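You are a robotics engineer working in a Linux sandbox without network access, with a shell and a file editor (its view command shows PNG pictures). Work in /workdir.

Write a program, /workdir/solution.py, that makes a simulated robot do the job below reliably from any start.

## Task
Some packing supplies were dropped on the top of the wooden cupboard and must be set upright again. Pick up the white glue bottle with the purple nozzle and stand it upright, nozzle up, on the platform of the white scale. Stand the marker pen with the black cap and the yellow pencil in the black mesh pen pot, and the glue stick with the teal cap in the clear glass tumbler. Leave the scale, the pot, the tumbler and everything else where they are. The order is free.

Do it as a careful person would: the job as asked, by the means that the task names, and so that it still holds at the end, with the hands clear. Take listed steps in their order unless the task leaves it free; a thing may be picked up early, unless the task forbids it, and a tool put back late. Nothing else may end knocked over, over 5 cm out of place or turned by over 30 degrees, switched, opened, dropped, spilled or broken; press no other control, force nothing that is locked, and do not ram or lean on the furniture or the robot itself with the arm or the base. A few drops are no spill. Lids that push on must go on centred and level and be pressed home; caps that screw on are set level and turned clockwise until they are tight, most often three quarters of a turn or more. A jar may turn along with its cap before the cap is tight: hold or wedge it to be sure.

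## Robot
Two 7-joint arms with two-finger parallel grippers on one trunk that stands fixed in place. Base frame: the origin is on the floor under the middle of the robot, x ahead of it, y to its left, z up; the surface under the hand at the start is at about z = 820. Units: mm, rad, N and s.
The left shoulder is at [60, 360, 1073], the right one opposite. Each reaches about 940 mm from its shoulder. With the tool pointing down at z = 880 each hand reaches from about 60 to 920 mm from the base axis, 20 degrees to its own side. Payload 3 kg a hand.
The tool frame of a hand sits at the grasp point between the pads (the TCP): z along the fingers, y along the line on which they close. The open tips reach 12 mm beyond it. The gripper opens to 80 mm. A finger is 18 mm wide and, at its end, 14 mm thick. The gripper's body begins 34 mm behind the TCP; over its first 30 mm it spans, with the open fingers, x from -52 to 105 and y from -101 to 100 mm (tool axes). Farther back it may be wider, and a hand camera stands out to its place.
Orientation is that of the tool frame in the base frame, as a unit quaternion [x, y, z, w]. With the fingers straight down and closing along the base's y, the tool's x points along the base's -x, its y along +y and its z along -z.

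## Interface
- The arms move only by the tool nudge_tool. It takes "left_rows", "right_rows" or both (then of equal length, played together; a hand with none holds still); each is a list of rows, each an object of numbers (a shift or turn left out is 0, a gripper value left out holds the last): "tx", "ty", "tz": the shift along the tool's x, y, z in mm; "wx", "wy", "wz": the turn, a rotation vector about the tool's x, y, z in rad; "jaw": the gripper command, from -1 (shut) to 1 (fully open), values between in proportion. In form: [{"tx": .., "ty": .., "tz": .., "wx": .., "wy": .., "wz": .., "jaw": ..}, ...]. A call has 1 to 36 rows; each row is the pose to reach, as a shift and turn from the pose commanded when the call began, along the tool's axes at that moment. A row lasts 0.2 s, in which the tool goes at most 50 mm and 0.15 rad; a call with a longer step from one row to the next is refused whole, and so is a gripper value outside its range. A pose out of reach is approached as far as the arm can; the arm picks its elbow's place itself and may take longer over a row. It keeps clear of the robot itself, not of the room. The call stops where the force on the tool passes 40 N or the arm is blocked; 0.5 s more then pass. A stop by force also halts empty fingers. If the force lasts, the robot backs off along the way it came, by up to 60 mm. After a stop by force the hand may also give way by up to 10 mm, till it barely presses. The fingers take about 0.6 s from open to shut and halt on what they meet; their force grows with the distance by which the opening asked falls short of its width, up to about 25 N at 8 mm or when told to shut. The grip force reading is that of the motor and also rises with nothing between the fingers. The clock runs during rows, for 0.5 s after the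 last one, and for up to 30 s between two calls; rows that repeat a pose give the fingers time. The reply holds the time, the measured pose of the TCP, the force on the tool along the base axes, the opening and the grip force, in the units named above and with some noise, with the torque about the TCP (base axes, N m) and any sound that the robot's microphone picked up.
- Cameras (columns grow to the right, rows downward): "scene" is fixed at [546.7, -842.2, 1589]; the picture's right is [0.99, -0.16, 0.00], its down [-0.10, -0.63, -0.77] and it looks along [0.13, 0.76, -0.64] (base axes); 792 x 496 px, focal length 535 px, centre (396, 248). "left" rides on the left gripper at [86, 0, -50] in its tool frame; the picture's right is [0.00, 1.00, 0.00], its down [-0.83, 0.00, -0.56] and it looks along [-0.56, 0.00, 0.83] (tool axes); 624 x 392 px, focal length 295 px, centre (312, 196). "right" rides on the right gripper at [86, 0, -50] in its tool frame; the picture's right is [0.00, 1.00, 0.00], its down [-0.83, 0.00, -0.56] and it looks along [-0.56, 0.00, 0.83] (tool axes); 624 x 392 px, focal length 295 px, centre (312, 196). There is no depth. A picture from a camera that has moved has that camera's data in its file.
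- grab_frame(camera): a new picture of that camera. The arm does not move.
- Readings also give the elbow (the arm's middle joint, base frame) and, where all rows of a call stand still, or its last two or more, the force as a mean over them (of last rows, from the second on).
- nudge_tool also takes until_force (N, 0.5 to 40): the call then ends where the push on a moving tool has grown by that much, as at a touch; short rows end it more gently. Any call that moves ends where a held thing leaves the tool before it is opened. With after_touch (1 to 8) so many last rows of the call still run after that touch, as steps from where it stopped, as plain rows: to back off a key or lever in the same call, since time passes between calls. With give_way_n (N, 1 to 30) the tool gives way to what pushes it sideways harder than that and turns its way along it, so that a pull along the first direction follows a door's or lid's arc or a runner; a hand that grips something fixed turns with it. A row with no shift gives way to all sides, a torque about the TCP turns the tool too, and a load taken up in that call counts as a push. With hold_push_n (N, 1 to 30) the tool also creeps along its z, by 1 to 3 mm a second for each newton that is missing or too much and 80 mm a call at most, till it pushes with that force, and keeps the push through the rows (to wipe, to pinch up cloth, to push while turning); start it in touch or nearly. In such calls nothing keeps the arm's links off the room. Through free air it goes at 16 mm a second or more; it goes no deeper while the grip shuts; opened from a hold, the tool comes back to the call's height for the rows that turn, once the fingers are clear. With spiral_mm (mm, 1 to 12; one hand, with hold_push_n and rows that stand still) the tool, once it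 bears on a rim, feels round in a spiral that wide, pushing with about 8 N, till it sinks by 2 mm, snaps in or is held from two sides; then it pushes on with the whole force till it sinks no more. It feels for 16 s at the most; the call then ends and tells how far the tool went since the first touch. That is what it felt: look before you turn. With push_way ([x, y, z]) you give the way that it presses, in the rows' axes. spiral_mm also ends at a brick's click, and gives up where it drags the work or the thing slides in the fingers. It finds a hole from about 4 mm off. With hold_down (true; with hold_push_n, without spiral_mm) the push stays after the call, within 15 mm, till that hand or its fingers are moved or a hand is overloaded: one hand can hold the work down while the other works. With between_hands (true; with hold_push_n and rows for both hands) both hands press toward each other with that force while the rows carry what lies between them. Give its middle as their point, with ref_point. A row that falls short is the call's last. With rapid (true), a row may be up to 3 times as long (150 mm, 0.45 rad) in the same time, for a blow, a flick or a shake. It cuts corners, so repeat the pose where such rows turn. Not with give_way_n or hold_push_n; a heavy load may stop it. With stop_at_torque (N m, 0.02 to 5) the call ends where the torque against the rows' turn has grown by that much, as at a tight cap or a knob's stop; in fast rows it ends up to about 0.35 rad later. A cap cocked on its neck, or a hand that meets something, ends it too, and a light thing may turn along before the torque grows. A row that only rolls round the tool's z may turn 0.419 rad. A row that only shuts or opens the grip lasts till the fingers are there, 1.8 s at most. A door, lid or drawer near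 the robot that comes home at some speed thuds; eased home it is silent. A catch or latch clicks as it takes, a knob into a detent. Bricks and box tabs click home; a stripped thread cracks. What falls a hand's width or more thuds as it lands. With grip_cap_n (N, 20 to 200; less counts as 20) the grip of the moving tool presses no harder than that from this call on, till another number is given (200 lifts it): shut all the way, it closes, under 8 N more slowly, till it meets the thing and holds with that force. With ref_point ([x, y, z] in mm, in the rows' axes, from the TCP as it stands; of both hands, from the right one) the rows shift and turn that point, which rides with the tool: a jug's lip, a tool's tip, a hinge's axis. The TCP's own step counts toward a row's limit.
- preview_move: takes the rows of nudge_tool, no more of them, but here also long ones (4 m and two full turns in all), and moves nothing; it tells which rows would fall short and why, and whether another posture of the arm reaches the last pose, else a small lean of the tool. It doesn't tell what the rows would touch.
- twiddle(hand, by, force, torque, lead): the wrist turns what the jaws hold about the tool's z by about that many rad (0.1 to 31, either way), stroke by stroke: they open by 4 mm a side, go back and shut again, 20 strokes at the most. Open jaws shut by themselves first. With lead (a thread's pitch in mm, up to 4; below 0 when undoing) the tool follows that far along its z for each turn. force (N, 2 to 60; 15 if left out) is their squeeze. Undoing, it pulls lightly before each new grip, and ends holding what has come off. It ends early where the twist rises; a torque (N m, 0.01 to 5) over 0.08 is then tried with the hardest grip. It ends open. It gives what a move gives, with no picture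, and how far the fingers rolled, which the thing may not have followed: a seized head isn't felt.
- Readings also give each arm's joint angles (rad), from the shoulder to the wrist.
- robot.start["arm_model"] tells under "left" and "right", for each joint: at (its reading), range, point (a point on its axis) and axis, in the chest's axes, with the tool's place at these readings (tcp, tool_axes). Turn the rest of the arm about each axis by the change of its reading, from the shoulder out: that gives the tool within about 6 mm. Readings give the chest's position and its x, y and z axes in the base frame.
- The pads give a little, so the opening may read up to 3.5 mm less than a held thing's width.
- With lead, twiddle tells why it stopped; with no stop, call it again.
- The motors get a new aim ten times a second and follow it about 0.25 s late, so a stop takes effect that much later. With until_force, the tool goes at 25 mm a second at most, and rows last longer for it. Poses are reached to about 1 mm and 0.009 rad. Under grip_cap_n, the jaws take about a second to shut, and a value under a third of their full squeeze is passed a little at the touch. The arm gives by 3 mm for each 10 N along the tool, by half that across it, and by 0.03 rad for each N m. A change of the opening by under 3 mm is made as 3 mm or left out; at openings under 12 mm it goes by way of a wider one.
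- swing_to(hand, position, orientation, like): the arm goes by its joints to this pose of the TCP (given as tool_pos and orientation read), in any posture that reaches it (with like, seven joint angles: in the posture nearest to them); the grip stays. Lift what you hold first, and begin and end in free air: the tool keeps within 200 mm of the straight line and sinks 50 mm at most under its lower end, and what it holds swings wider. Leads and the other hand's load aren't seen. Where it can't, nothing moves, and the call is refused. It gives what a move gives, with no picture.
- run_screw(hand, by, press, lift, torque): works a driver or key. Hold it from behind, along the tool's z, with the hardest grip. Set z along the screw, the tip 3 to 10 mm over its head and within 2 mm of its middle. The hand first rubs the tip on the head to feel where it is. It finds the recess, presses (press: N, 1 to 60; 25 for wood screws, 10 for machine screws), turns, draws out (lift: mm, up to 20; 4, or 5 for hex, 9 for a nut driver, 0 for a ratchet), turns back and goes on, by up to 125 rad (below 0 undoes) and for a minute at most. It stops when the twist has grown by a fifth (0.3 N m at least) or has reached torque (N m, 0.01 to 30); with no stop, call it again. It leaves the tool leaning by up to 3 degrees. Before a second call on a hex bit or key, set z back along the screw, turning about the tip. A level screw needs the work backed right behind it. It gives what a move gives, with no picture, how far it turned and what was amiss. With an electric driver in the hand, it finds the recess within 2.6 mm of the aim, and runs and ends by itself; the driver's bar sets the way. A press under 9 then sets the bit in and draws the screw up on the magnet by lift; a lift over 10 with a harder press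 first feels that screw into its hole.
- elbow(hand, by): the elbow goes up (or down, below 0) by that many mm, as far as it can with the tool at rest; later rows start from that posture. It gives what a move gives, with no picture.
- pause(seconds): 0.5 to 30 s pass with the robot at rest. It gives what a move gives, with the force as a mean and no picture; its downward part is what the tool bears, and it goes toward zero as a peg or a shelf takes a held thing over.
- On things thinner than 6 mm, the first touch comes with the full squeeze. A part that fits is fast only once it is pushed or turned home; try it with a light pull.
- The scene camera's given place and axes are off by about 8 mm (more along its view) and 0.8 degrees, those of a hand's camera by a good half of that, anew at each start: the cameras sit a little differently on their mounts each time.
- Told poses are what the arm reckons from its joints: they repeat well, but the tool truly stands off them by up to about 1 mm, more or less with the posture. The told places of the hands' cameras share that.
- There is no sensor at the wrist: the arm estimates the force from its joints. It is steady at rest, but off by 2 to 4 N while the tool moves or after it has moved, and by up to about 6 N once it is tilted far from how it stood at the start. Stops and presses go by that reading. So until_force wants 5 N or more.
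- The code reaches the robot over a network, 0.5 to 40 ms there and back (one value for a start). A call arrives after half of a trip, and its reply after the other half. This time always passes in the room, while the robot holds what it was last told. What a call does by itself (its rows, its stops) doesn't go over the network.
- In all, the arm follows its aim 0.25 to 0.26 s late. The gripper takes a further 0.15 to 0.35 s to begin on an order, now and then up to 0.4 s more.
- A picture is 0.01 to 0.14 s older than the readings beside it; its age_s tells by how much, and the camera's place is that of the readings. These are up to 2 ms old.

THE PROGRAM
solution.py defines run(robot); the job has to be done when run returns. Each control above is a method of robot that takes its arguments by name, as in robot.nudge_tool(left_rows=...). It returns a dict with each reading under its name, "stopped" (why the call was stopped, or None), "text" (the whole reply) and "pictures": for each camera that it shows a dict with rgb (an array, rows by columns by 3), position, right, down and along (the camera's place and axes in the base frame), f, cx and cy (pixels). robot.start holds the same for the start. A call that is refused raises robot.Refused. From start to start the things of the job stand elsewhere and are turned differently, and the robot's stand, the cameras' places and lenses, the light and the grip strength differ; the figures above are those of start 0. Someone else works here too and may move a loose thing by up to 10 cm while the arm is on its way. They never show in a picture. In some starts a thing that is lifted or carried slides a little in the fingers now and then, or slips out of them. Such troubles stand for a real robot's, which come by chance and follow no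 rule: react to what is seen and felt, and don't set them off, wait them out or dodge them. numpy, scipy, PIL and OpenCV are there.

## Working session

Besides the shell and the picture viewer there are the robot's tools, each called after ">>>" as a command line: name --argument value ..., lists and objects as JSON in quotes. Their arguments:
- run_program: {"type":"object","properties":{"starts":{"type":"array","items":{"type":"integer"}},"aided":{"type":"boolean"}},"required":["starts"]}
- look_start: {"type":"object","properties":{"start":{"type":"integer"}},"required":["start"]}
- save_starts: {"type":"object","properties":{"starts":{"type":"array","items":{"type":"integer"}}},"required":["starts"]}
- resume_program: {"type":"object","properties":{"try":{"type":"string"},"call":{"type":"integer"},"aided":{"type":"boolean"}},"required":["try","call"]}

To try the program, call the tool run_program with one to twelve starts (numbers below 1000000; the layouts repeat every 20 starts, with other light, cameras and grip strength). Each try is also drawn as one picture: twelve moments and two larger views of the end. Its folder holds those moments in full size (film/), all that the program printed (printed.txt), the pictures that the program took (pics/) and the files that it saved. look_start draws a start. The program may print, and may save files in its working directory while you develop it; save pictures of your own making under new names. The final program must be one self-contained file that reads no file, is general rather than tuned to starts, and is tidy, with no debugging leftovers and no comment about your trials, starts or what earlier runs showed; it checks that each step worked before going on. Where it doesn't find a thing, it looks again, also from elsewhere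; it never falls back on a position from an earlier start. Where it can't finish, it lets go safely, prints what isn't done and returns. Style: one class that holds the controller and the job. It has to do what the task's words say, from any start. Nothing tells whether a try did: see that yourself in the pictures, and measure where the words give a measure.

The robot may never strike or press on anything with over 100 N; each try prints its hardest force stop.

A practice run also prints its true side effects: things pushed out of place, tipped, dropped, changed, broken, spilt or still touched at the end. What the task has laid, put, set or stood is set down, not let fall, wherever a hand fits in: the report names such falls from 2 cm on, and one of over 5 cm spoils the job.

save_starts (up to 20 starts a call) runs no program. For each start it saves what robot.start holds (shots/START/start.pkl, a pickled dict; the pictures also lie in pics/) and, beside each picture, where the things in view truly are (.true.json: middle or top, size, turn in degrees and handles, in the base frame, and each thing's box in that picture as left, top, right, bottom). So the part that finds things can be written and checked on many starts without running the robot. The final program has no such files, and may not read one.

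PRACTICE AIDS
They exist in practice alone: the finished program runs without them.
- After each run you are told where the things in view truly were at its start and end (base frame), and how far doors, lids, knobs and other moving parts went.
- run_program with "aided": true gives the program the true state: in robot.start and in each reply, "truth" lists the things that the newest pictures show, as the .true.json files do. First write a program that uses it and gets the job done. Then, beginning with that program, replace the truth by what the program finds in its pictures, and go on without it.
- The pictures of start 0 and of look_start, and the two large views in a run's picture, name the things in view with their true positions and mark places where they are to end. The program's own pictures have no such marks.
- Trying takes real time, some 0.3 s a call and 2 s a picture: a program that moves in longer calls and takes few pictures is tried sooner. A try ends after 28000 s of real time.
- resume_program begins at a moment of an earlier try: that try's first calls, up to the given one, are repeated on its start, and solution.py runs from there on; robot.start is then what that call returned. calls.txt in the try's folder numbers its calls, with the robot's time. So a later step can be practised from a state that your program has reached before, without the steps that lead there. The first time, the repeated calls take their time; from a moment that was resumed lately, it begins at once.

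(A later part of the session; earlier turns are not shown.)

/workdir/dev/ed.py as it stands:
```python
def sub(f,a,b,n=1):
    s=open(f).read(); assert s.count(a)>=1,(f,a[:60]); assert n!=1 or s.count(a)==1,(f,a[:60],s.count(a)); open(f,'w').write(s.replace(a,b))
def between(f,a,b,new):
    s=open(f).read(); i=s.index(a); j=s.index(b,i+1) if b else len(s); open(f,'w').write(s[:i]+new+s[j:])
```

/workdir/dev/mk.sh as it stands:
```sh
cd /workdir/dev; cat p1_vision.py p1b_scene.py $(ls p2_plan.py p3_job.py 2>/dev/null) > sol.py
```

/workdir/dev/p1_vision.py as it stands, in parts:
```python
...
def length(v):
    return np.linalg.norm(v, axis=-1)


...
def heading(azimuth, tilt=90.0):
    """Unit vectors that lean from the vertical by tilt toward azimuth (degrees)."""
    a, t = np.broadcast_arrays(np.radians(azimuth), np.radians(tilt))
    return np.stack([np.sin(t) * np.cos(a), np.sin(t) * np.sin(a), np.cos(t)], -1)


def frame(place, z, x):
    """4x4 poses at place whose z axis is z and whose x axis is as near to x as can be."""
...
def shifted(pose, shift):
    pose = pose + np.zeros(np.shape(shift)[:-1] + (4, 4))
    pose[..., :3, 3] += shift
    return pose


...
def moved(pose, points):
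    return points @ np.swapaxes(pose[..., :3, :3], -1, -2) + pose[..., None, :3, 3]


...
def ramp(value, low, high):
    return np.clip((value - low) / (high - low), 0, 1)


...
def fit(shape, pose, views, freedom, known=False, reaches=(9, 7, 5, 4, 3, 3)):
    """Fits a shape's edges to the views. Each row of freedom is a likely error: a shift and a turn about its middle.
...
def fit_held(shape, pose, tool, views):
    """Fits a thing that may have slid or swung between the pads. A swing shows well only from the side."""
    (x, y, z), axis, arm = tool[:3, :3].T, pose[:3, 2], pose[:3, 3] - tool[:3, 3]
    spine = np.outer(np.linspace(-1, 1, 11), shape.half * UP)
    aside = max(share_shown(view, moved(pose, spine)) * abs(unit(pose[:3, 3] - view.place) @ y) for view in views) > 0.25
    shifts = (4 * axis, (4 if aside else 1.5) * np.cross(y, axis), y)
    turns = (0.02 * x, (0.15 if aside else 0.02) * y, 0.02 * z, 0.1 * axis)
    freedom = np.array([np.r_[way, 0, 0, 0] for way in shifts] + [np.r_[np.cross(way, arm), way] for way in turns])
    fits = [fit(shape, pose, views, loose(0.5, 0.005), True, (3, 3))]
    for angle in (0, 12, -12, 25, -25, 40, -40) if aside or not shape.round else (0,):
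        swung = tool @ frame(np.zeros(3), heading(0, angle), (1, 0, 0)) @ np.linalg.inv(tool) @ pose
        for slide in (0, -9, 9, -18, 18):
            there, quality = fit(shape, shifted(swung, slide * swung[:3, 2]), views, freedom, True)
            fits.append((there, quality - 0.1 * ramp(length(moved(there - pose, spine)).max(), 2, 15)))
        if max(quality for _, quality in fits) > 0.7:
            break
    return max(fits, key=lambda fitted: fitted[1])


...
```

```bash
cd /workdir/dev; cat t11.py; python - <<'EOF'
from ed import sub,between
sub('p1_vision.py','''    for angle in (0, 12, -12, 25, -25, 40, -40) if aside or not shape.round else (0,):
        swung = tool @ frame(np.zeros(3), heading(0, angle), (1, 0, 0)) @ np.linalg.inv(tool) @ pose
        for slide in (0, -9, 9, -18, 18):
            there, quality = fit(shape, shifted(swung, slide * swung[:3, 2]), views, freedom, True)
            fits.append((there, quality - 0.1 * ramp(length(moved(there - pose, spine)).max(), 2, 15)))
        if max(quality for _, quality in fits) > 0.7:
            break
''','''    angles = (0, 12, -12, 25, -25, 40, -40) if aside or not shape.round else (0,)
    for angle, slides, enough in [(a, (0, -9, 9, -18, 18), 0.7) for a in angles] + [(0, (-27, 27, -36, 36), 0.45)]:
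        swung = tool @ frame(np.zeros(3), heading(0, angle), (1, 0, 0)) @ np.linalg.inv(tool) @ pose
        for slide in slides if len(fits) == 1 or max(quality for _, quality in fits) < enough else ():
            there, quality = fit(shape, shifted(swung, slide * swung[:3, 2]), views, freedom, True)
            fits.append((there, quality - 0.1 * ramp(length(moved(there - pose, spine)).max(), 2, 15)))
''')
EOF
sh mk.sh; timeout 500 python t11.py 012_start47 012_start42 | cut -c1-170
```

```text
"""replay the in-hand fits"""
from rv import *
import time
E=[]
for run in sys.argv[1:]:
  R=Run(run)
  for r in R.recs:
    if r[0]!='grip': continue
    d=r[2]; h=d['held']; V=[R.view(i) for i in d['ids']]; t=V[-1].truth.get(NAMES[h.name]); P0=d['tool']@np.linalg.inv(h.grasp.pose)
    P,q=M.fit_held(M.SHAPES[h.name],P0,d['tool'],V); e0=P0[:3,3]-t['centre']; e=P[:3,3]-t['centre']; a=np.degrees(np.arccos(min(1,P[:3,2]@P0[:3,2])))
    E.append((np.linalg.norm(e0),np.linalg.norm(e),q))
    if E[-1][1]>4 or q<.5 or a>4: print(run[4:],r[1],h.name[-6:],d['ids'],f'e0 {e0} -> {e} q{q:.2f} {a:.0f}deg')
E=np.array(E); print(len(E),np.median(E,0))
start47 101  stick [29, 30] e0 [-0.6  1.7 35.8] -> [-0.6  2.4  1.8] q0.50 1deg
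start47 137  stick [39, 40] e0 [-0.1  1.2  0.7] -> [1.2 0.9 4.6] q0.60 0deg
start47 143  stick [41, 42] e0 [0.7 0.2 3.9] -> [0.6 0.1 4.7] q0.67 0deg
start42 93  stick [29, 30] e0 [ 0.2 -2.   0.9] -> [ 0.1 -1.7  0.7] q0.46 0deg
start42 132 bottle [40, 41] e0 [-2.1  1.8  9.4] -> [ 0.5  0.  -0.5] q0.77 8deg
start42 193 marker [56, 57] e0 [ 1.  -0.5  9.1] -> [ 2.  -0.8  0.1] q0.62 11deg
26 [1.8 1.4 0.7]
```

>>> run_program --starts '[52,53,54,55,57,58,59,41,50,56]' --aided true

```text
start 52: the program ran to its end; ended at 500 s after 280 calls; force stops 0; side effects: none; picture: runs/014_start52/film.png
truly, at the start (base frame, mm): craft glue bottle middle [734.0, -424.0, 906.0], turned -9.0 degrees; kitchen scale pan top [714.0, 250.0, 838.0], turned -90.0 degrees; glue stick middle [666.0, 460.0, 868.0], turned -99.0 degrees; tumbler middle [727.0, -361.0, 866.0], turned 134.0 degrees; pencil middle [717.0, -10.0, 824.0], turned 0.0 degrees; pen pot middle [865.0, -187.0, 869.0], turned 76.0 degrees; marker pen middle [562.0, 471.0, 829.0], turned -105.0 degrees; dispatch card middle [626.0, -140.0, 821.0], turned -85.0 degrees; kitchen scale tare button middle [610.0, 195.0, 839.0], slid to -0.0 (shut 0.0, open 2.0); kitchen scale middle [696.0, 250.0, 829.0], turned -90.0 degrees; dispatch card middle [616.0, 20.0, 821.0], turned -90.0 degrees; rubber stamp middle [776.0, 50.0, 859.0], turned -90.0 degrees; ink pad middle [826.0, -70.0, 828.0], turned -90.0 degrees
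truly, at the end (base frame, mm): craft glue bottle middle [713.0, 252.0, 925.0], turned -1.0 degrees; kitchen scale pan top [714.0, 250.0, 838.0], turned -90.0 degrees; glue stick middle [727.0, -360.0, 880.0], turned 104.0 degrees; tumbler middle [727.0, -361.0, 866.0], turned 134.0 degrees; pencil middle [874.0, -171.0, 896.0], turned -152.0 degrees; pen pot middle [865.0, -187.0, 869.0], turned 76.0 degrees; marker pen middle [867.0, -191.0, 892.0], turned -47.0 degrees; ball of twine middle [719.0, -524.0, 855.0], turned 0.0 degrees; desk fan vanes middle [801.0, 720.0, 1085.0], turned to 0.0 degrees (shut 0.0, open 180.0); lid middle [876.0, -510.0, 1030.0], turned 0.0 degrees; kitchen scale tare button middle [610.0, 195.0, 839.0], slid to -0.0 (shut 0.0, open 2.0)
truly, parts that move: kitchen scale tare button slides from 0 (shut) to 2 (open) mm: -0 at the start, -0 to -0 on the way, -0 at the end; desk fan vanes turns from 0 (shut) to 180 (open) degrees: 0 at the start, 0 to 0 on the way, 0 at the end; desk fan speed dial turns from 0 (shut) to 120 (open) degrees: 0 at the start, 0 to 0 on the way, 0 at the end; top packing cupboard drawer slides from 0 (shut) to 348 (open) mm: 0 at the start, 0 to 0 on the way, 0 at the end
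Trouble with the glue stick: the glue stick slipped out of the fingers.

start 53: the program ran to its end; ended at 517 s after 284 calls; force stops 0; side effects: none; picture: runs/014_start53/film.png
truly, at the start (base frame, mm): craft glue bottle middle [716.0, -456.0, 841.0], turned 10.0 degrees; kitchen scale pan top [714.0, 150.0, 838.0], turned -90.0 degrees; glue stick middle [582.0, 446.0, 868.0], turned -73.0 degrees; tumbler middle [767.0, -402.0, 866.0], turned -112.0 degrees; pencil middle [717.0, -110.0, 824.0], turned 0.0 degrees; pen pot middle [940.0, -332.0, 869.0], turned -40.0 degrees; marker pen middle [612.0, 387.0, 829.0], turned -164.0 degrees; dispatch card middle [626.0, -240.0, 821.0], turned -85.0 degrees; kitchen scale tare button middle [610.0, 95.0, 839.0], slid to -0.0 (shut 0.0, open 2.0); dispatch card middle [616.0, -80.0, 821.0], turned -90.0 degrees; kitchen scale middle [696.0, 150.0, 829.0], turned -90.0 degrees
truly, at the end (base frame, mm): craft glue bottle middle [713.0, 150.0, 925.0], turned -92.0 degrees; kitchen scale pan top [714.0, 150.0, 838.0], turned -90.0 degrees; glue stick middle [767.0, -403.0, 880.0], turned -107.0 degrees; tumbler middle [767.0, -402.0, 866.0], turned -112.0 degrees; pencil middle [955.0, -332.0, 896.0], turned 152.0 degrees; pen pot middle [940.0, -332.0, 869.0], turned -40.0 degrees; marker pen middle [951.0, -344.0, 890.0], turned -37.0 degrees; desk fan vanes middle [801.0, 620.0, 1085.0], turned to 0.0 degrees (shut 0.0, open 180.0); ball of twine middle [719.0, -624.0, 855.0], turned 0.0 degrees; lid middle [876.0, -610.0, 1030.0], turned 0.0 degrees; dispatch card middle [626.0, -240.0, 821.0], turned -85.0 degrees; desk fan speed dial middle [773.0, 613.0, 867.0], turned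 to 0.0 degrees (shut 0.0, open 120.0)
truly, parts that move: kitchen scale tare button slides from 0 (shut) to 2 (open) mm: -0 at the start, -0 to -0 on the way, -0 at the end; desk fan vanes turns from 0 (shut) to 180 (open) degrees: 0 at the start, 0 to 0 on the way, 0 at the end; desk fan speed dial turns from 0 (shut) to 120 (open) degrees: 0 at the start, 0 to 0 on the way, 0 at the end; right packing cupboard door turns from 0 (shut) to 108 (open) degrees: 0 at the start, 0 to 0 on the way, 0 at the end; top packing cupboard drawer slides from 0 (shut) to 348 (open) mm: 0 at the start, 0 to 0 on the way, 0 at the end

start 54: the program ran to its end; ended at 645 s after 360 calls; force stops 0; side effects: none; picture: runs/014_start54/film.png
truly, at the start (base frame, mm): craft glue bottle middle [718.0, -359.0, 841.0], turned 2.0 degrees; kitchen scale pan top [714.0, 250.0, 838.0], turned -90.0 degrees; glue stick middle [966.0, 374.0, 868.0], turned 57.0 degrees; tumbler middle [789.0, -321.0, 866.0], turned -15.0 degrees; pencil middle [717.0, -10.0, 824.0], turned 0.0 degrees; pen pot middle [820.0, -192.0, 869.0], turned 64.0 degrees; marker pen middle [620.0, 507.0, 829.0], turned 142.0 degrees; kitchen scale tare button middle [610.0, 195.0, 839.0], slid to -0.0 (shut 0.0, open 2.0); kitchen scale middle [696.0, 250.0, 829.0], turned -90.0 degrees; dispatch card middle [626.0, -140.0, 821.0], turned -85.0 degrees; dispatch card middle [616.0, 20.0, 821.0], turned -90.0 degrees; lid middle [876.0, -510.0, 1030.0], turned 0.0 degrees; ball of twine middle [719.0, -524.0, 855.0], turned 0.0 degrees
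truly, at the end (base frame, mm): craft glue bottle middle [712.0, 251.0, 925.0], turned -165.0 degrees; kitchen scale pan top [714.0, 250.0, 838.0], turned -90.0 degrees; glue stick middle [789.0, -322.0, 880.0], turned -22.0 degrees; tumbler middle [789.0, -321.0, 866.0], turned -15.0 degrees; pencil middle [840.0, -195.0, 897.0], turned -148.0 degrees; pen pot middle [820.0, -192.0, 869.0], turned 64.0 degrees; marker pen middle [826.0, -190.0, 885.0], turned 35.0 degrees; ball of twine middle [719.0, -524.0, 855.0], turned 0.0 degrees; desk fan vanes middle [801.0, 720.0, 1085.0], turned to 0.0 degrees (shut 0.0, open 180.0); lid middle [876.0, -510.0, 1030.0], turned 0.0 degrees; kitchen scale tare button middle [610.0, 195.0, 839.0], slid to -0.0 (shut 0.0, open 2.0)
truly, parts that move: kitchen scale tare button slides from 0 (shut) to 2 (open) mm: -0 at the start, -0 to -0 on the way, -0 at the end; desk fan vanes turns from 0 (shut) to 180 (open) degrees: 0 at the start, 0 to 0 on the way, 0 at the end; desk fan speed dial turns from 0 (shut) to 120 (open) degrees: 0 at the start, 0 to 0 on the way, 0 at the end; top packing cupboard drawer slides from 0 (shut) to 348 (open) mm: 0 at the start, 0 to 0 on the way, 0 at the end
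Trouble with the glue bottle: the right hand did not get there: stopped in row 17 (right hand): the held thing left the tool; the commanded pose is now the measured one.
Trouble with the pencil: the pencil slipped out of the fingers.

start 55: the program ran to its end; ended at 787 s after 432 calls; force stops 0; side effects: none; picture: runs/014_start55/film.png
truly, at the start (base frame, mm): craft glue bottle middle [718.0, -459.0, 841.0], turned 2.0 degrees; kitchen scale pan top [714.0, 150.0, 838.0], turned -90.0 degrees; glue stick middle [844.0, 225.0, 868.0], turned -97.0 degrees; tumbler middle [777.0, -417.0, 866.0], turned -79.0 degrees; pencil middle [717.0, -110.0, 824.0], turned 0.0 degrees; pen pot middle [939.0, -397.0, 869.0], turned -173.0 degrees; marker pen middle [608.0, 566.0, 829.0], turned -158.0 degrees; kitchen scale tare button middle [610.0, 95.0, 839.0], slid to -0.0 (shut 0.0, open 2.0); dispatch card middle [626.0, -240.0, 821.0], turned -85.0 degrees; kitchen scale middle [696.0, 150.0, 829.0], turned -90.0 degrees; dispatch card middle [616.0, -80.0, 821.0], turned -90.0 degrees; lid middle [876.0, -610.0, 1030.0], turned 0.0 degrees; ink pad middle [826.0, -170.0, 828.0], turned -90.0 degrees; ball of twine middle [719.0, -624.0, 855.0], turned 0.0 degrees
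truly, at the end (base frame, mm): craft glue bottle middle [716.0, 155.0, 925.0], turned -35.0 degrees; glue stick middle [776.0, -417.0, 880.0], turned -139.0 degrees; tumbler middle [777.0, -417.0, 866.0], turned -79.0 degrees; pencil middle [948.0, -412.0, 895.0], turned 149.0 degrees; pen pot middle [939.0, -397.0, 869.0], turned -173.0 degrees; marker pen middle [946.0, -397.0, 885.0], turned -31.0 degrees; desk fan vanes middle [801.0, 620.0, 1085.0], turned to 0.0 degrees (shut 0.0, open 180.0); ball of twine middle [719.0, -624.0, 855.0], turned 0.0 degrees; lid middle [876.0, -610.0, 1030.0], turned 0.0 degrees; dispatch card middle [626.0, -240.0, 820.0], turned -85.0 degrees; desk fan speed dial middle [773.0, 613.0, 867.0], turned to 0.0 degrees (shut 0.0, open 120.0)
truly, parts that move: kitchen scale tare button slides from 0 (shut) to 2 (open) mm: -0 at the start, -0 to -0 on the way, -0 at the end; desk fan vanes turns from 0 (shut) to 180 (open) degrees: 0 at the start, 0 to 0 on the way, 0 at the end; desk fan speed dial turns from 0 (shut) to 120 (open) degrees: 0 at the start, 0 to 0 on the way, 0 at the end; top packing cupboard drawer slides from 0 (shut) to 348 (open) mm: 0 at the start, 0 to 0 on the way, 0 at the end; left packing cupboard door turns from 0 (shut) to 108 (open) degrees: 0 at the start, 0 to 0 on the way, 0 at the end
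Trouble with the glue stick: the glue stick slipped out of the fingers.
Trouble with the pencil: the pencil slipped out of the fingers.
Trouble with the pencil: the pencil slipped out of the fingers.

start 57: the program ran to its end; ended at 416 s after 217 calls; force stops 0; side effects: none; picture: runs/014_start57/film.png
truly, at the start (base frame, mm): craft glue bottle middle [718.0, -359.0, 841.0], turned 2.0 degrees; kitchen scale pan top [714.0, 250.0, 838.0], turned -90.0 degrees; glue stick middle [897.0, 284.0, 868.0], turned -34.0 degrees; tumbler middle [953.0, -340.0, 866.0], turned -135.0 degrees; pencil middle [717.0, -10.0, 824.0], turned 0.0 degrees; pen pot middle [633.0, -256.0, 869.0], turned 164.0 degrees; marker pen middle [658.0, 489.0, 829.0], turned 129.0 degrees; kitchen scale tare button middle [610.0, 195.0, 839.0], slid to -0.0 (shut 0.0, open 2.0); kitchen scale middle [696.0, 250.0, 829.0], turned -90.0 degrees; lid middle [876.0, -510.0, 1030.0], turned 0.0 degrees; dispatch card middle [626.0, -140.0, 821.0], turned -85.0 degrees; dispatch card middle [616.0, 20.0, 821.0], turned -90.0 degrees; rubber stamp middle [776.0, 50.0, 859.0], turned -90.0 degrees
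truly, at the end (base frame, mm): craft glue bottle middle [712.0, 251.0, 925.0], turned -81.0 degrees; kitchen scale pan top [714.0, 250.0, 838.0], turned -90.0 degrees; glue stick middle [951.0, -339.0, 880.0], turned -156.0 degrees; tumbler middle [953.0, -340.0, 866.0], turned -135.0 degrees; pencil middle [642.0, -272.0, 896.0], turned 87.0 degrees; pen pot middle [633.0, -256.0, 869.0], turned 165.0 degrees; marker pen middle [626.0, -262.0, 885.0], turned -96.0 degrees; ball of twine middle [719.0, -524.0, 855.0], turned 0.0 degrees; desk fan vanes middle [801.0, 720.0, 1085.0], turned to 0.0 degrees (shut 0.0, open 180.0); lid middle [876.0, -510.0, 1030.0], turned 0.0 degrees; kitchen scale tare button middle [610.0, 195.0, 839.0], slid to -0.0 (shut 0.0, open 2.0)
truly, parts that move: kitchen scale tare button slides from 0 (shut) to 2 (open) mm: -0 at the start, -0 to -0 on the way, -0 at the end; desk fan vanes turns from 0 (shut) to 180 (open) degrees: 0 at the start, 0 to 0 on the way, 0 at the end; desk fan speed dial turns from 0 (shut) to 120 (open) degrees: 0 at the start, 0 to 0 on the way, 0 at the end; top packing cupboard drawer slides from 0 (shut) to 348 (open) mm: 0 at the start, 0 to 0 on the way, 0 at the end

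start 58: the program ran to its end; ended at 444 s after 245 calls; force stops 0; side effects: none; picture: runs/014_start58/film.png
truly, at the start (base frame, mm): craft glue bottle middle [718.0, -359.0, 841.0], turned 2.0 degrees; kitchen scale pan top [714.0, 250.0, 838.0], turned -90.0 degrees; glue stick middle [635.0, 545.0, 868.0], turned 39.0 degrees; tumbler middle [922.0, -388.0, 866.0], turned 125.0 degrees; pencil middle [717.0, -10.0, 824.0], turned 0.0 degrees; pen pot middle [883.0, -213.0, 869.0], turned -88.0 degrees; marker pen middle [655.0, 419.0, 829.0], turned -150.0 degrees; kitchen scale tare button middle [610.0, 195.0, 839.0], slid to -0.0 (shut 0.0, open 2.0); kitchen scale middle [696.0, 250.0, 829.0], turned -90.0 degrees; lid middle [876.0, -510.0, 1030.0], turned 0.0 degrees; dispatch card middle [626.0, -140.0, 821.0], turned -85.0 degrees; rubber stamp middle [776.0, 50.0, 859.0], turned -90.0 degrees; dispatch card middle [616.0, 20.0, 821.0], turned -90.0 degrees
truly, at the end (base frame, mm): craft glue bottle middle [714.0, 251.0, 925.0], turned -81.0 degrees; kitchen scale pan top [714.0, 250.0, 838.0], turned -90.0 degrees; glue stick middle [920.0, -387.0, 880.0], turned 169.0 degrees; tumbler middle [922.0, -388.0, 866.0], turned 126.0 degrees; pencil middle [899.0, -207.0, 895.0], turned -138.0 degrees; pen pot middle [883.0, -213.0, 869.0], turned -88.0 degrees; marker pen middle [891.0, -198.0, 890.0], turned 57.0 degrees; ball of twine middle [719.0, -524.0, 855.0], turned 0.0 degrees; desk fan vanes middle [801.0, 720.0, 1085.0], turned to 0.0 degrees (shut 0.0, open 180.0); lid middle [876.0, -510.0, 1030.0], turned 0.0 degrees; kitchen scale tare button middle [610.0, 195.0, 839.0], slid to -0.0 (shut 0.0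, open 2.0)
truly, parts that move: kitchen scale tare button slides from 0 (shut) to 2 (open) mm: -0 at the start, -0 to -0 on the way, -0 at the end; desk fan vanes turns from 0 (shut) to 180 (open) degrees: 0 at the start, 0 to 0 on the way, 0 at the end; desk fan speed dial turns from 0 (shut) to 120 (open) degrees: 0 at the start, 0 to 0 on the way, 0 at the end; top packing cupboard drawer slides from 0 (shut) to 348 (open) mm: 0 at the start, 0 to 0 on the way, 0 at the end

start 59: the program ran to its end; ended at 569 s after 307 calls; force stops 0; side effects: none; picture: runs/014_start59/film.png
truly, at the start (base frame, mm): craft glue bottle middle [840.0, -356.0, 841.0], turned -17.0 degrees; kitchen scale pan top [814.0, 250.0, 838.0], turned -90.0 degrees; glue stick middle [662.0, 453.0, 868.0], turned -74.0 degrees; tumbler middle [773.0, -307.0, 866.0], turned -77.0 degrees; pencil middle [817.0, -10.0, 824.0], turned 0.0 degrees; pen pot middle [920.0, -253.0, 869.0], turned 93.0 degrees; marker pen middle [768.0, 454.0, 829.0], turned 77.0 degrees; dispatch card middle [726.0, -140.0, 821.0], turned -85.0 degrees; kitchen scale tare button middle [710.0, 195.0, 839.0], slid to -0.0 (shut 0.0, open 2.0); kitchen scale middle [796.0, 250.0, 829.0], turned -90.0 degrees
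truly, at the end (base frame, mm): craft glue bottle middle [814.0, 247.0, 925.0], turned -158.0 degrees; kitchen scale pan top [814.0, 250.0, 838.0], turned -90.0 degrees; glue stick middle [773.0, -309.0, 880.0], turned -79.0 degrees; tumbler middle [773.0, -307.0, 866.0], turned -77.0 degrees; pencil middle [939.0, -250.0, 896.0], turned 151.0 degrees; pen pot middle [920.0, -253.0, 869.0], turned 93.0 degrees; marker pen middle [933.0, -263.0, 890.0], turned -27.0 degrees
truly, parts that move: kitchen scale tare button slides from 0 (shut) to 2 (open) mm: -0 at the start, -0 to -0 on the way, -0 at the end; desk fan vanes turns from 0 (shut) to 180 (open) degrees: 0 at the start, 0 to 0 on the way, 0 at the end; desk fan speed dial turns from 0 (shut) to 120 (open) degrees: 0 at the start, 0 to 0 on the way, 0 at the end; top packing cupboard drawer slides from 0 (shut) to 348 (open) mm: 0 at the start, 0 to 0 on the way, 0 at the end
Trouble with the glue stick: the glue stick slipped out of the fingers.

start 41: the program ran to its end; ended at 432 s after 224 calls; force stops 0; side effects: none; picture: runs/014_start41/film.png
truly, at the start (base frame, mm): craft glue bottle middle [744.0, -362.0, 841.0], turned -19.0 degrees; kitchen scale pan top [714.0, 250.0, 838.0], turned -90.0 degrees; glue stick middle [670.0, 480.0, 868.0], turned 87.0 degrees; tumbler middle [855.0, -294.0, 866.0], turned 74.0 degrees; pencil middle [717.0, -10.0, 824.0], turned 0.0 degrees; pen pot middle [693.0, -265.0, 869.0], turned -51.0 degrees; marker pen middle [573.0, 416.0, 829.0], turned 51.0 degrees; dispatch card middle [626.0, -140.0, 821.0], turned -85.0 degrees; kitchen scale tare button middle [610.0, 195.0, 839.0], slid to -0.0 (shut 0.0, open 2.0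); kitchen scale middle [696.0, 250.0, 829.0], turned -90.0 degrees; dispatch card middle [616.0, 20.0, 821.0], turned -90.0 degrees
truly, at the end (base frame, mm): craft glue bottle middle [715.0, 250.0, 925.0], turned -22.0 degrees; kitchen scale pan top [714.0, 250.0, 838.0], turned -90.0 degrees; glue stick middle [856.0, -295.0, 880.0], turned 33.0 degrees; tumbler middle [855.0, -294.0, 866.0], turned 74.0 degrees; pencil middle [684.0, -282.0, 896.0], turned 101.0 degrees; pen pot middle [693.0, -265.0, 869.0], turned -51.0 degrees; marker pen middle [696.0, -281.0, 890.0], turned -72.0 degrees; ball of twine middle [719.0, -524.0, 855.0], turned 0.0 degrees; desk fan vanes middle [801.0, 720.0, 1085.0], turned to 0.0 degrees (shut 0.0, open 180.0); lid middle [876.0, -510.0, 1030.0], turned 0.0 degrees; kitchen scale tare button middle [610.0, 195.0, 839.0], slid to -0.0 (shut 0.0, open 2.0)
truly, parts that move: kitchen scale tare button slides from 0 (shut) to 2 (open) mm: -0 at the start, -0 to -0 on the way, -0 at the end; desk fan vanes turns from 0 (shut) to 180 (open) degrees: 0 at the start, 0 to 0 on the way, 0 at the end; desk fan speed dial turns from 0 (shut) to 120 (open) degrees: 0 at the start, 0 to 0 on the way, 0 at the end; top packing cupboard drawer slides from 0 (shut) to 348 (open) mm: 0 at the start, 0 to 0 on the way, 0 at the end

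start 50: the program did not end by itself; ended at 55 s after 40 calls; force stops 0; side effects: none; picture: runs/014_start50/film.png
truly, at the start (base frame, mm): craft glue bottle middle [722.0, -379.0, 905.0], turned 2.0 degrees; kitchen scale pan top [714.0, 300.0, 838.0], turned -90.0 degrees; glue stick middle [630.0, 692.0, 868.0], turned -41.0 degrees; tumbler middle [718.0, -315.0, 866.0], turned -22.0 degrees; pencil middle [717.0, 40.0, 824.0], turned 0.0 degrees; pen pot middle [752.0, -173.0, 869.0], turned -166.0 degrees; marker pen middle [632.0, 554.0, 829.0], turned 22.0 degrees; dispatch card middle [626.0, -90.0, 821.0], turned -85.0 degrees; kitchen scale tare button middle [610.0, 245.0, 839.0], slid to -0.0 (shut 0.0, open 2.0); kitchen scale middle [696.0, 300.0, 829.0], turned -90.0 degrees; dispatch card middle [616.0, 70.0, 821.0], turned -90.0 degrees; ink pad middle [826.0, -20.0, 828.0], turned -90.0 degrees; rubber stamp middle [776.0, 100.0, 859.0], turned -90.0 degrees
truly, at the end (base frame, mm): craft glue bottle middle [722.0, -379.0, 905.0], turned 2.0 degrees; kitchen scale pan top [714.0, 300.0, 838.0], turned -90.0 degrees; glue stick middle [630.0, 692.0, 868.0], turned -41.0 degrees; tumbler middle [718.0, -315.0, 866.0], turned -22.0 degrees; pencil middle [717.0, 40.0, 824.0], turned 0.0 degrees; pen pot middle [752.0, -173.0, 869.0], turned -166.0 degrees; marker pen middle [632.0, 554.0, 829.0], turned 22.0 degrees; lid middle [876.0, -460.0, 1030.0], turned 0.0 degrees; desk fan plug middle [988.0, 590.0, 990.0], turned -90.0 degrees; water bottle middle [876.0, -460.0, 926.0], turned 0.0 degrees; desk fan vanes middle [801.0, 770.0, 1085.0], turned to 0.0 degrees (shut 0.0, open 180.0); ball of twine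 middle [719.0, -474.0, 855.0], turned 0.0 degrees; tape dispenser middle [906.0, 480.0, 856.0], turned -90.0 degrees; desk fan middle [841.0, 781.0, 1019.0], turned -75.0 degrees; kitchen scale middle [696.0, 300.0, 829.0], turned -90.0 degrees; desk fan cord middle [957.0, 655.0, 851.0]
truly, parts that move: kitchen scale tare button slides from 0 (shut) to 2 (open) mm: -0 at the start, -0 to -0 on the way, -0 at the end; desk fan vanes turns from 0 (shut) to 180 (open) degrees: 0 at the start, 0 to 0 on the way, 0 at the end; desk fan speed dial turns from 0 (shut) to 120 (open) degrees: 0 at the start, 0 to 0 on the way, 0 at the end

start 56: the program did not end by itself; ended at 55 s after 42 calls; force stops 0; side effects: none; picture: runs/014_start56/film.png
truly, at the start (base frame, mm): craft glue bottle middle [718.0, -559.0, 841.0], turned 2.0 degrees; kitchen scale pan top [714.0, 50.0, 838.0], turned -90.0 degrees; glue stick middle [965.0, 288.0, 868.0], turned -107.0 degrees; tumbler middle [627.0, -542.0, 866.0], turned 91.0 degrees; pencil middle [717.0, -210.0, 824.0], turned 0.0 degrees; pen pot middle [780.0, -475.0, 869.0], turned 73.0 degrees; marker pen middle [642.0, 348.0, 829.0], turned 65.0 degrees; kitchen scale tare button middle [610.0, -5.0, 839.0], slid to -0.0 (shut 0.0, open 2.0); dispatch card middle [626.0, -340.0, 821.0], turned -85.0 degrees; kitchen scale middle [696.0, 50.0, 829.0], turned -90.0 degrees; dispatch card middle [616.0, -180.0, 821.0], turned -90.0 degrees
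truly, at the end (base frame, mm): craft glue bottle middle [718.0, -559.0, 841.0], turned 2.0 degrees; kitchen scale pan top [714.0, 50.0, 838.0], turned -90.0 degrees; glue stick middle [965.0, 288.0, 868.0], turned -107.0 degrees; tumbler middle [627.0, -542.0, 866.0], turned 91.0 degrees; pencil middle [717.0, -210.0, 824.0], turned 0.0 degrees; pen pot middle [780.0, -475.0, 869.0], turned 73.0 degrees; marker pen middle [642.0, 348.0, 829.0], turned 65.0 degrees; desk fan vanes middle [801.0, 520.0, 1085.0], turned to 0.0 degrees (shut 0.0, open 180.0); desk fan plug middle [988.0, 340.0, 990.0], turned -90.0 degrees; tape dispenser middle [906.0, 230.0, 856.0], turned -90.0 degrees; desk fan middle [841.0, 531.0, 1019.0], turned -75.0 degrees; desk fan speed dial middle [773.0, 513.0, 867.0], turned to 0.0 degrees (shut 0.0, open 120.0); desk fan cord middle [957.0, 405.0, 851.0]; dispatch card middle [626.0, -340.0, 821.0], turned -85.0 degrees; kitchen scale middle [696.0, 50.0, 829.0], turned -90.0 degrees; sponge middle [920.0, 20.0, 836.0]
truly, parts that move: kitchen scale tare button slides from 0 (shut) to 2 (open) mm: -0 at the start, -0 to -0 on the way, -0 at the end; desk fan vanes turns from 0 (shut) to 180 (open) degrees: 0 at the start, 0 to 0 on the way, 0 at the end; desk fan speed dial turns from 0 (shut) to 120 (open) degrees: 0 at the start, 0 to 0 on the way, 0 at the end
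```

```bash
cd /workdir/dev; for s in 50 56; do ls -la ../runs/014_start$s | head -12; cut -c1-200 ../runs/014_start$s/log.txt; cat ../runs/014_start$s/printed.txt | tail -5; tail -n 3 ../runs/014_start$s/calls.txt; done; head -n 11 ../runs/014_start52/log.txt | cut -c1-150; free -m; df -h /workdir /tmp; cat /sys/fs/cgroup/memory.max /sys/fs/cgroup/memory.peak /sys/fs/cgroup/memory.events 2>/dev/null; dmesg 2>/dev/null | tail -5
```

```text
total 14728
drwxr-xr-x  4 agent agent     4096 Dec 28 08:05 .
drwxr-xr-x 55 agent agent     4096 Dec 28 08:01 ..
-rw-r--r--  1 agent agent      752 Jan  1  1970 calls.txt
drwxr-xr-x  2 agent agent     4096 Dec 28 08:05 film
-rw-r--r--  1 agent agent  1440683 Jan  1  1970 film.png
-rw-r--r--  1 agent agent       54 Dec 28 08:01 log.txt
drwxr-xr-x  2 agent agent     4096 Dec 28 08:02 pics
-rw-r--r--  1 agent agent        0 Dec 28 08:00 printed.txt
-rw-r--r--  1 agent agent       68 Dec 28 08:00 solution.py
-rw-r--r--  1 agent agent 13608018 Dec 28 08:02 views.pkl
 24   20s room z821.3 [498. 994.] [-548.  944.] (12s)
38 54.1 s swing_to
39 55.1 s pause
40 55.1 s grab_frame
total 14664
drwxr-xr-x  4 agent agent     4096 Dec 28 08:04 .
drwxr-xr-x 55 agent agent     4096 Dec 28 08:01 ..
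-rw-r--r--  1 agent agent      793 Jan  1  1970 calls.txt
drwxr-xr-x  2 agent agent     4096 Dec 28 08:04 film
-rw-r--r--  1 agent agent  1369516 Jan  1  1970 film.png
-rw-r--r--  1 agent agent       54 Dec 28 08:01 log.txt
drwxr-xr-x  2 agent agent     4096 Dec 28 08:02 pics
-rw-r--r--  1 agent agent        0 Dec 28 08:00 printed.txt
-rw-r--r--  1 agent agent       68 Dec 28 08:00 solution.py
-rw-r--r--  1 agent agent 13611488 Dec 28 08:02 views.pkl
 24   20s room z819.9 [538. 992.] [-796.  696.] (11s)
40 54.0 s swing_to
41 55.0 s pause
42 55.0 s grab_frame
 24   18s room z820.9 [538. 994.] [-600.  894.] (7s)
 40   51s room z820.7 [538. 994.] [-600.  892.] (8s)
 40   51s  find pen pot v17 q0.62 [ 865.5 -188.8  820.7] t0 err[ 0.5 -1.8] tt0 (2.7s)
 40   51s  find tumbler v17 q0.50 [ 726.8 -361.2  820.7] t0 err[-0.2 -0.2] tt0 (4.8s)
 40   51s  find scale v17 q0.90 [698.  250.  820.7] t0 err[2. 0.] tt0 (2.4s)
 40   51s  find glue stick v17 q0.77 [667.1 458.4 869.2] t0 err[ 1.1 -1.6  1.2] tt0 (16.2s)
 40   51s  find glue bottle v17 q0.73 [ 733.9 -425.2  905.6] t28 err[-0.1 -1.2 -0.4] tt28 (160.1s)
 40   51s  find marker v17 q0.84 [564.7 469.7 829.3] t90 err[ 2.7 -1.3  0.3] tt0 (41.4s)
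 40   51s  find pencil v17 q0.86 [719.  -11.4 824.5] t90 err[ 2.  -1.4  0.5] tt1 (51.1s)
 40   51s PLAN glue bottle c4: r s54 phi45 w28/54 g4.0 [t26 camv c5.2] @[ 733.9 -425.2  905.6] -> HOME r s54 phi45 w28/54 g4.0 [t45 camv c9.4] @[716. 
 45   89s  find glue bottle v[17] q1.01 [ 733.5 -425.6  906.1] t28 err[-0.5 -1.6  0.1] tt28 (4.4s)
               total        used        free      shared  buff/cache   available
Mem:            3984         353        3573          13         282        3631
Swap:              0           0           0
Filesystem      Size  Used Avail Use% Mounted on
/dev/vda        252G  5.0G   77G   7% /
/dev/vda        252G  5.0G   77G   7% /
```

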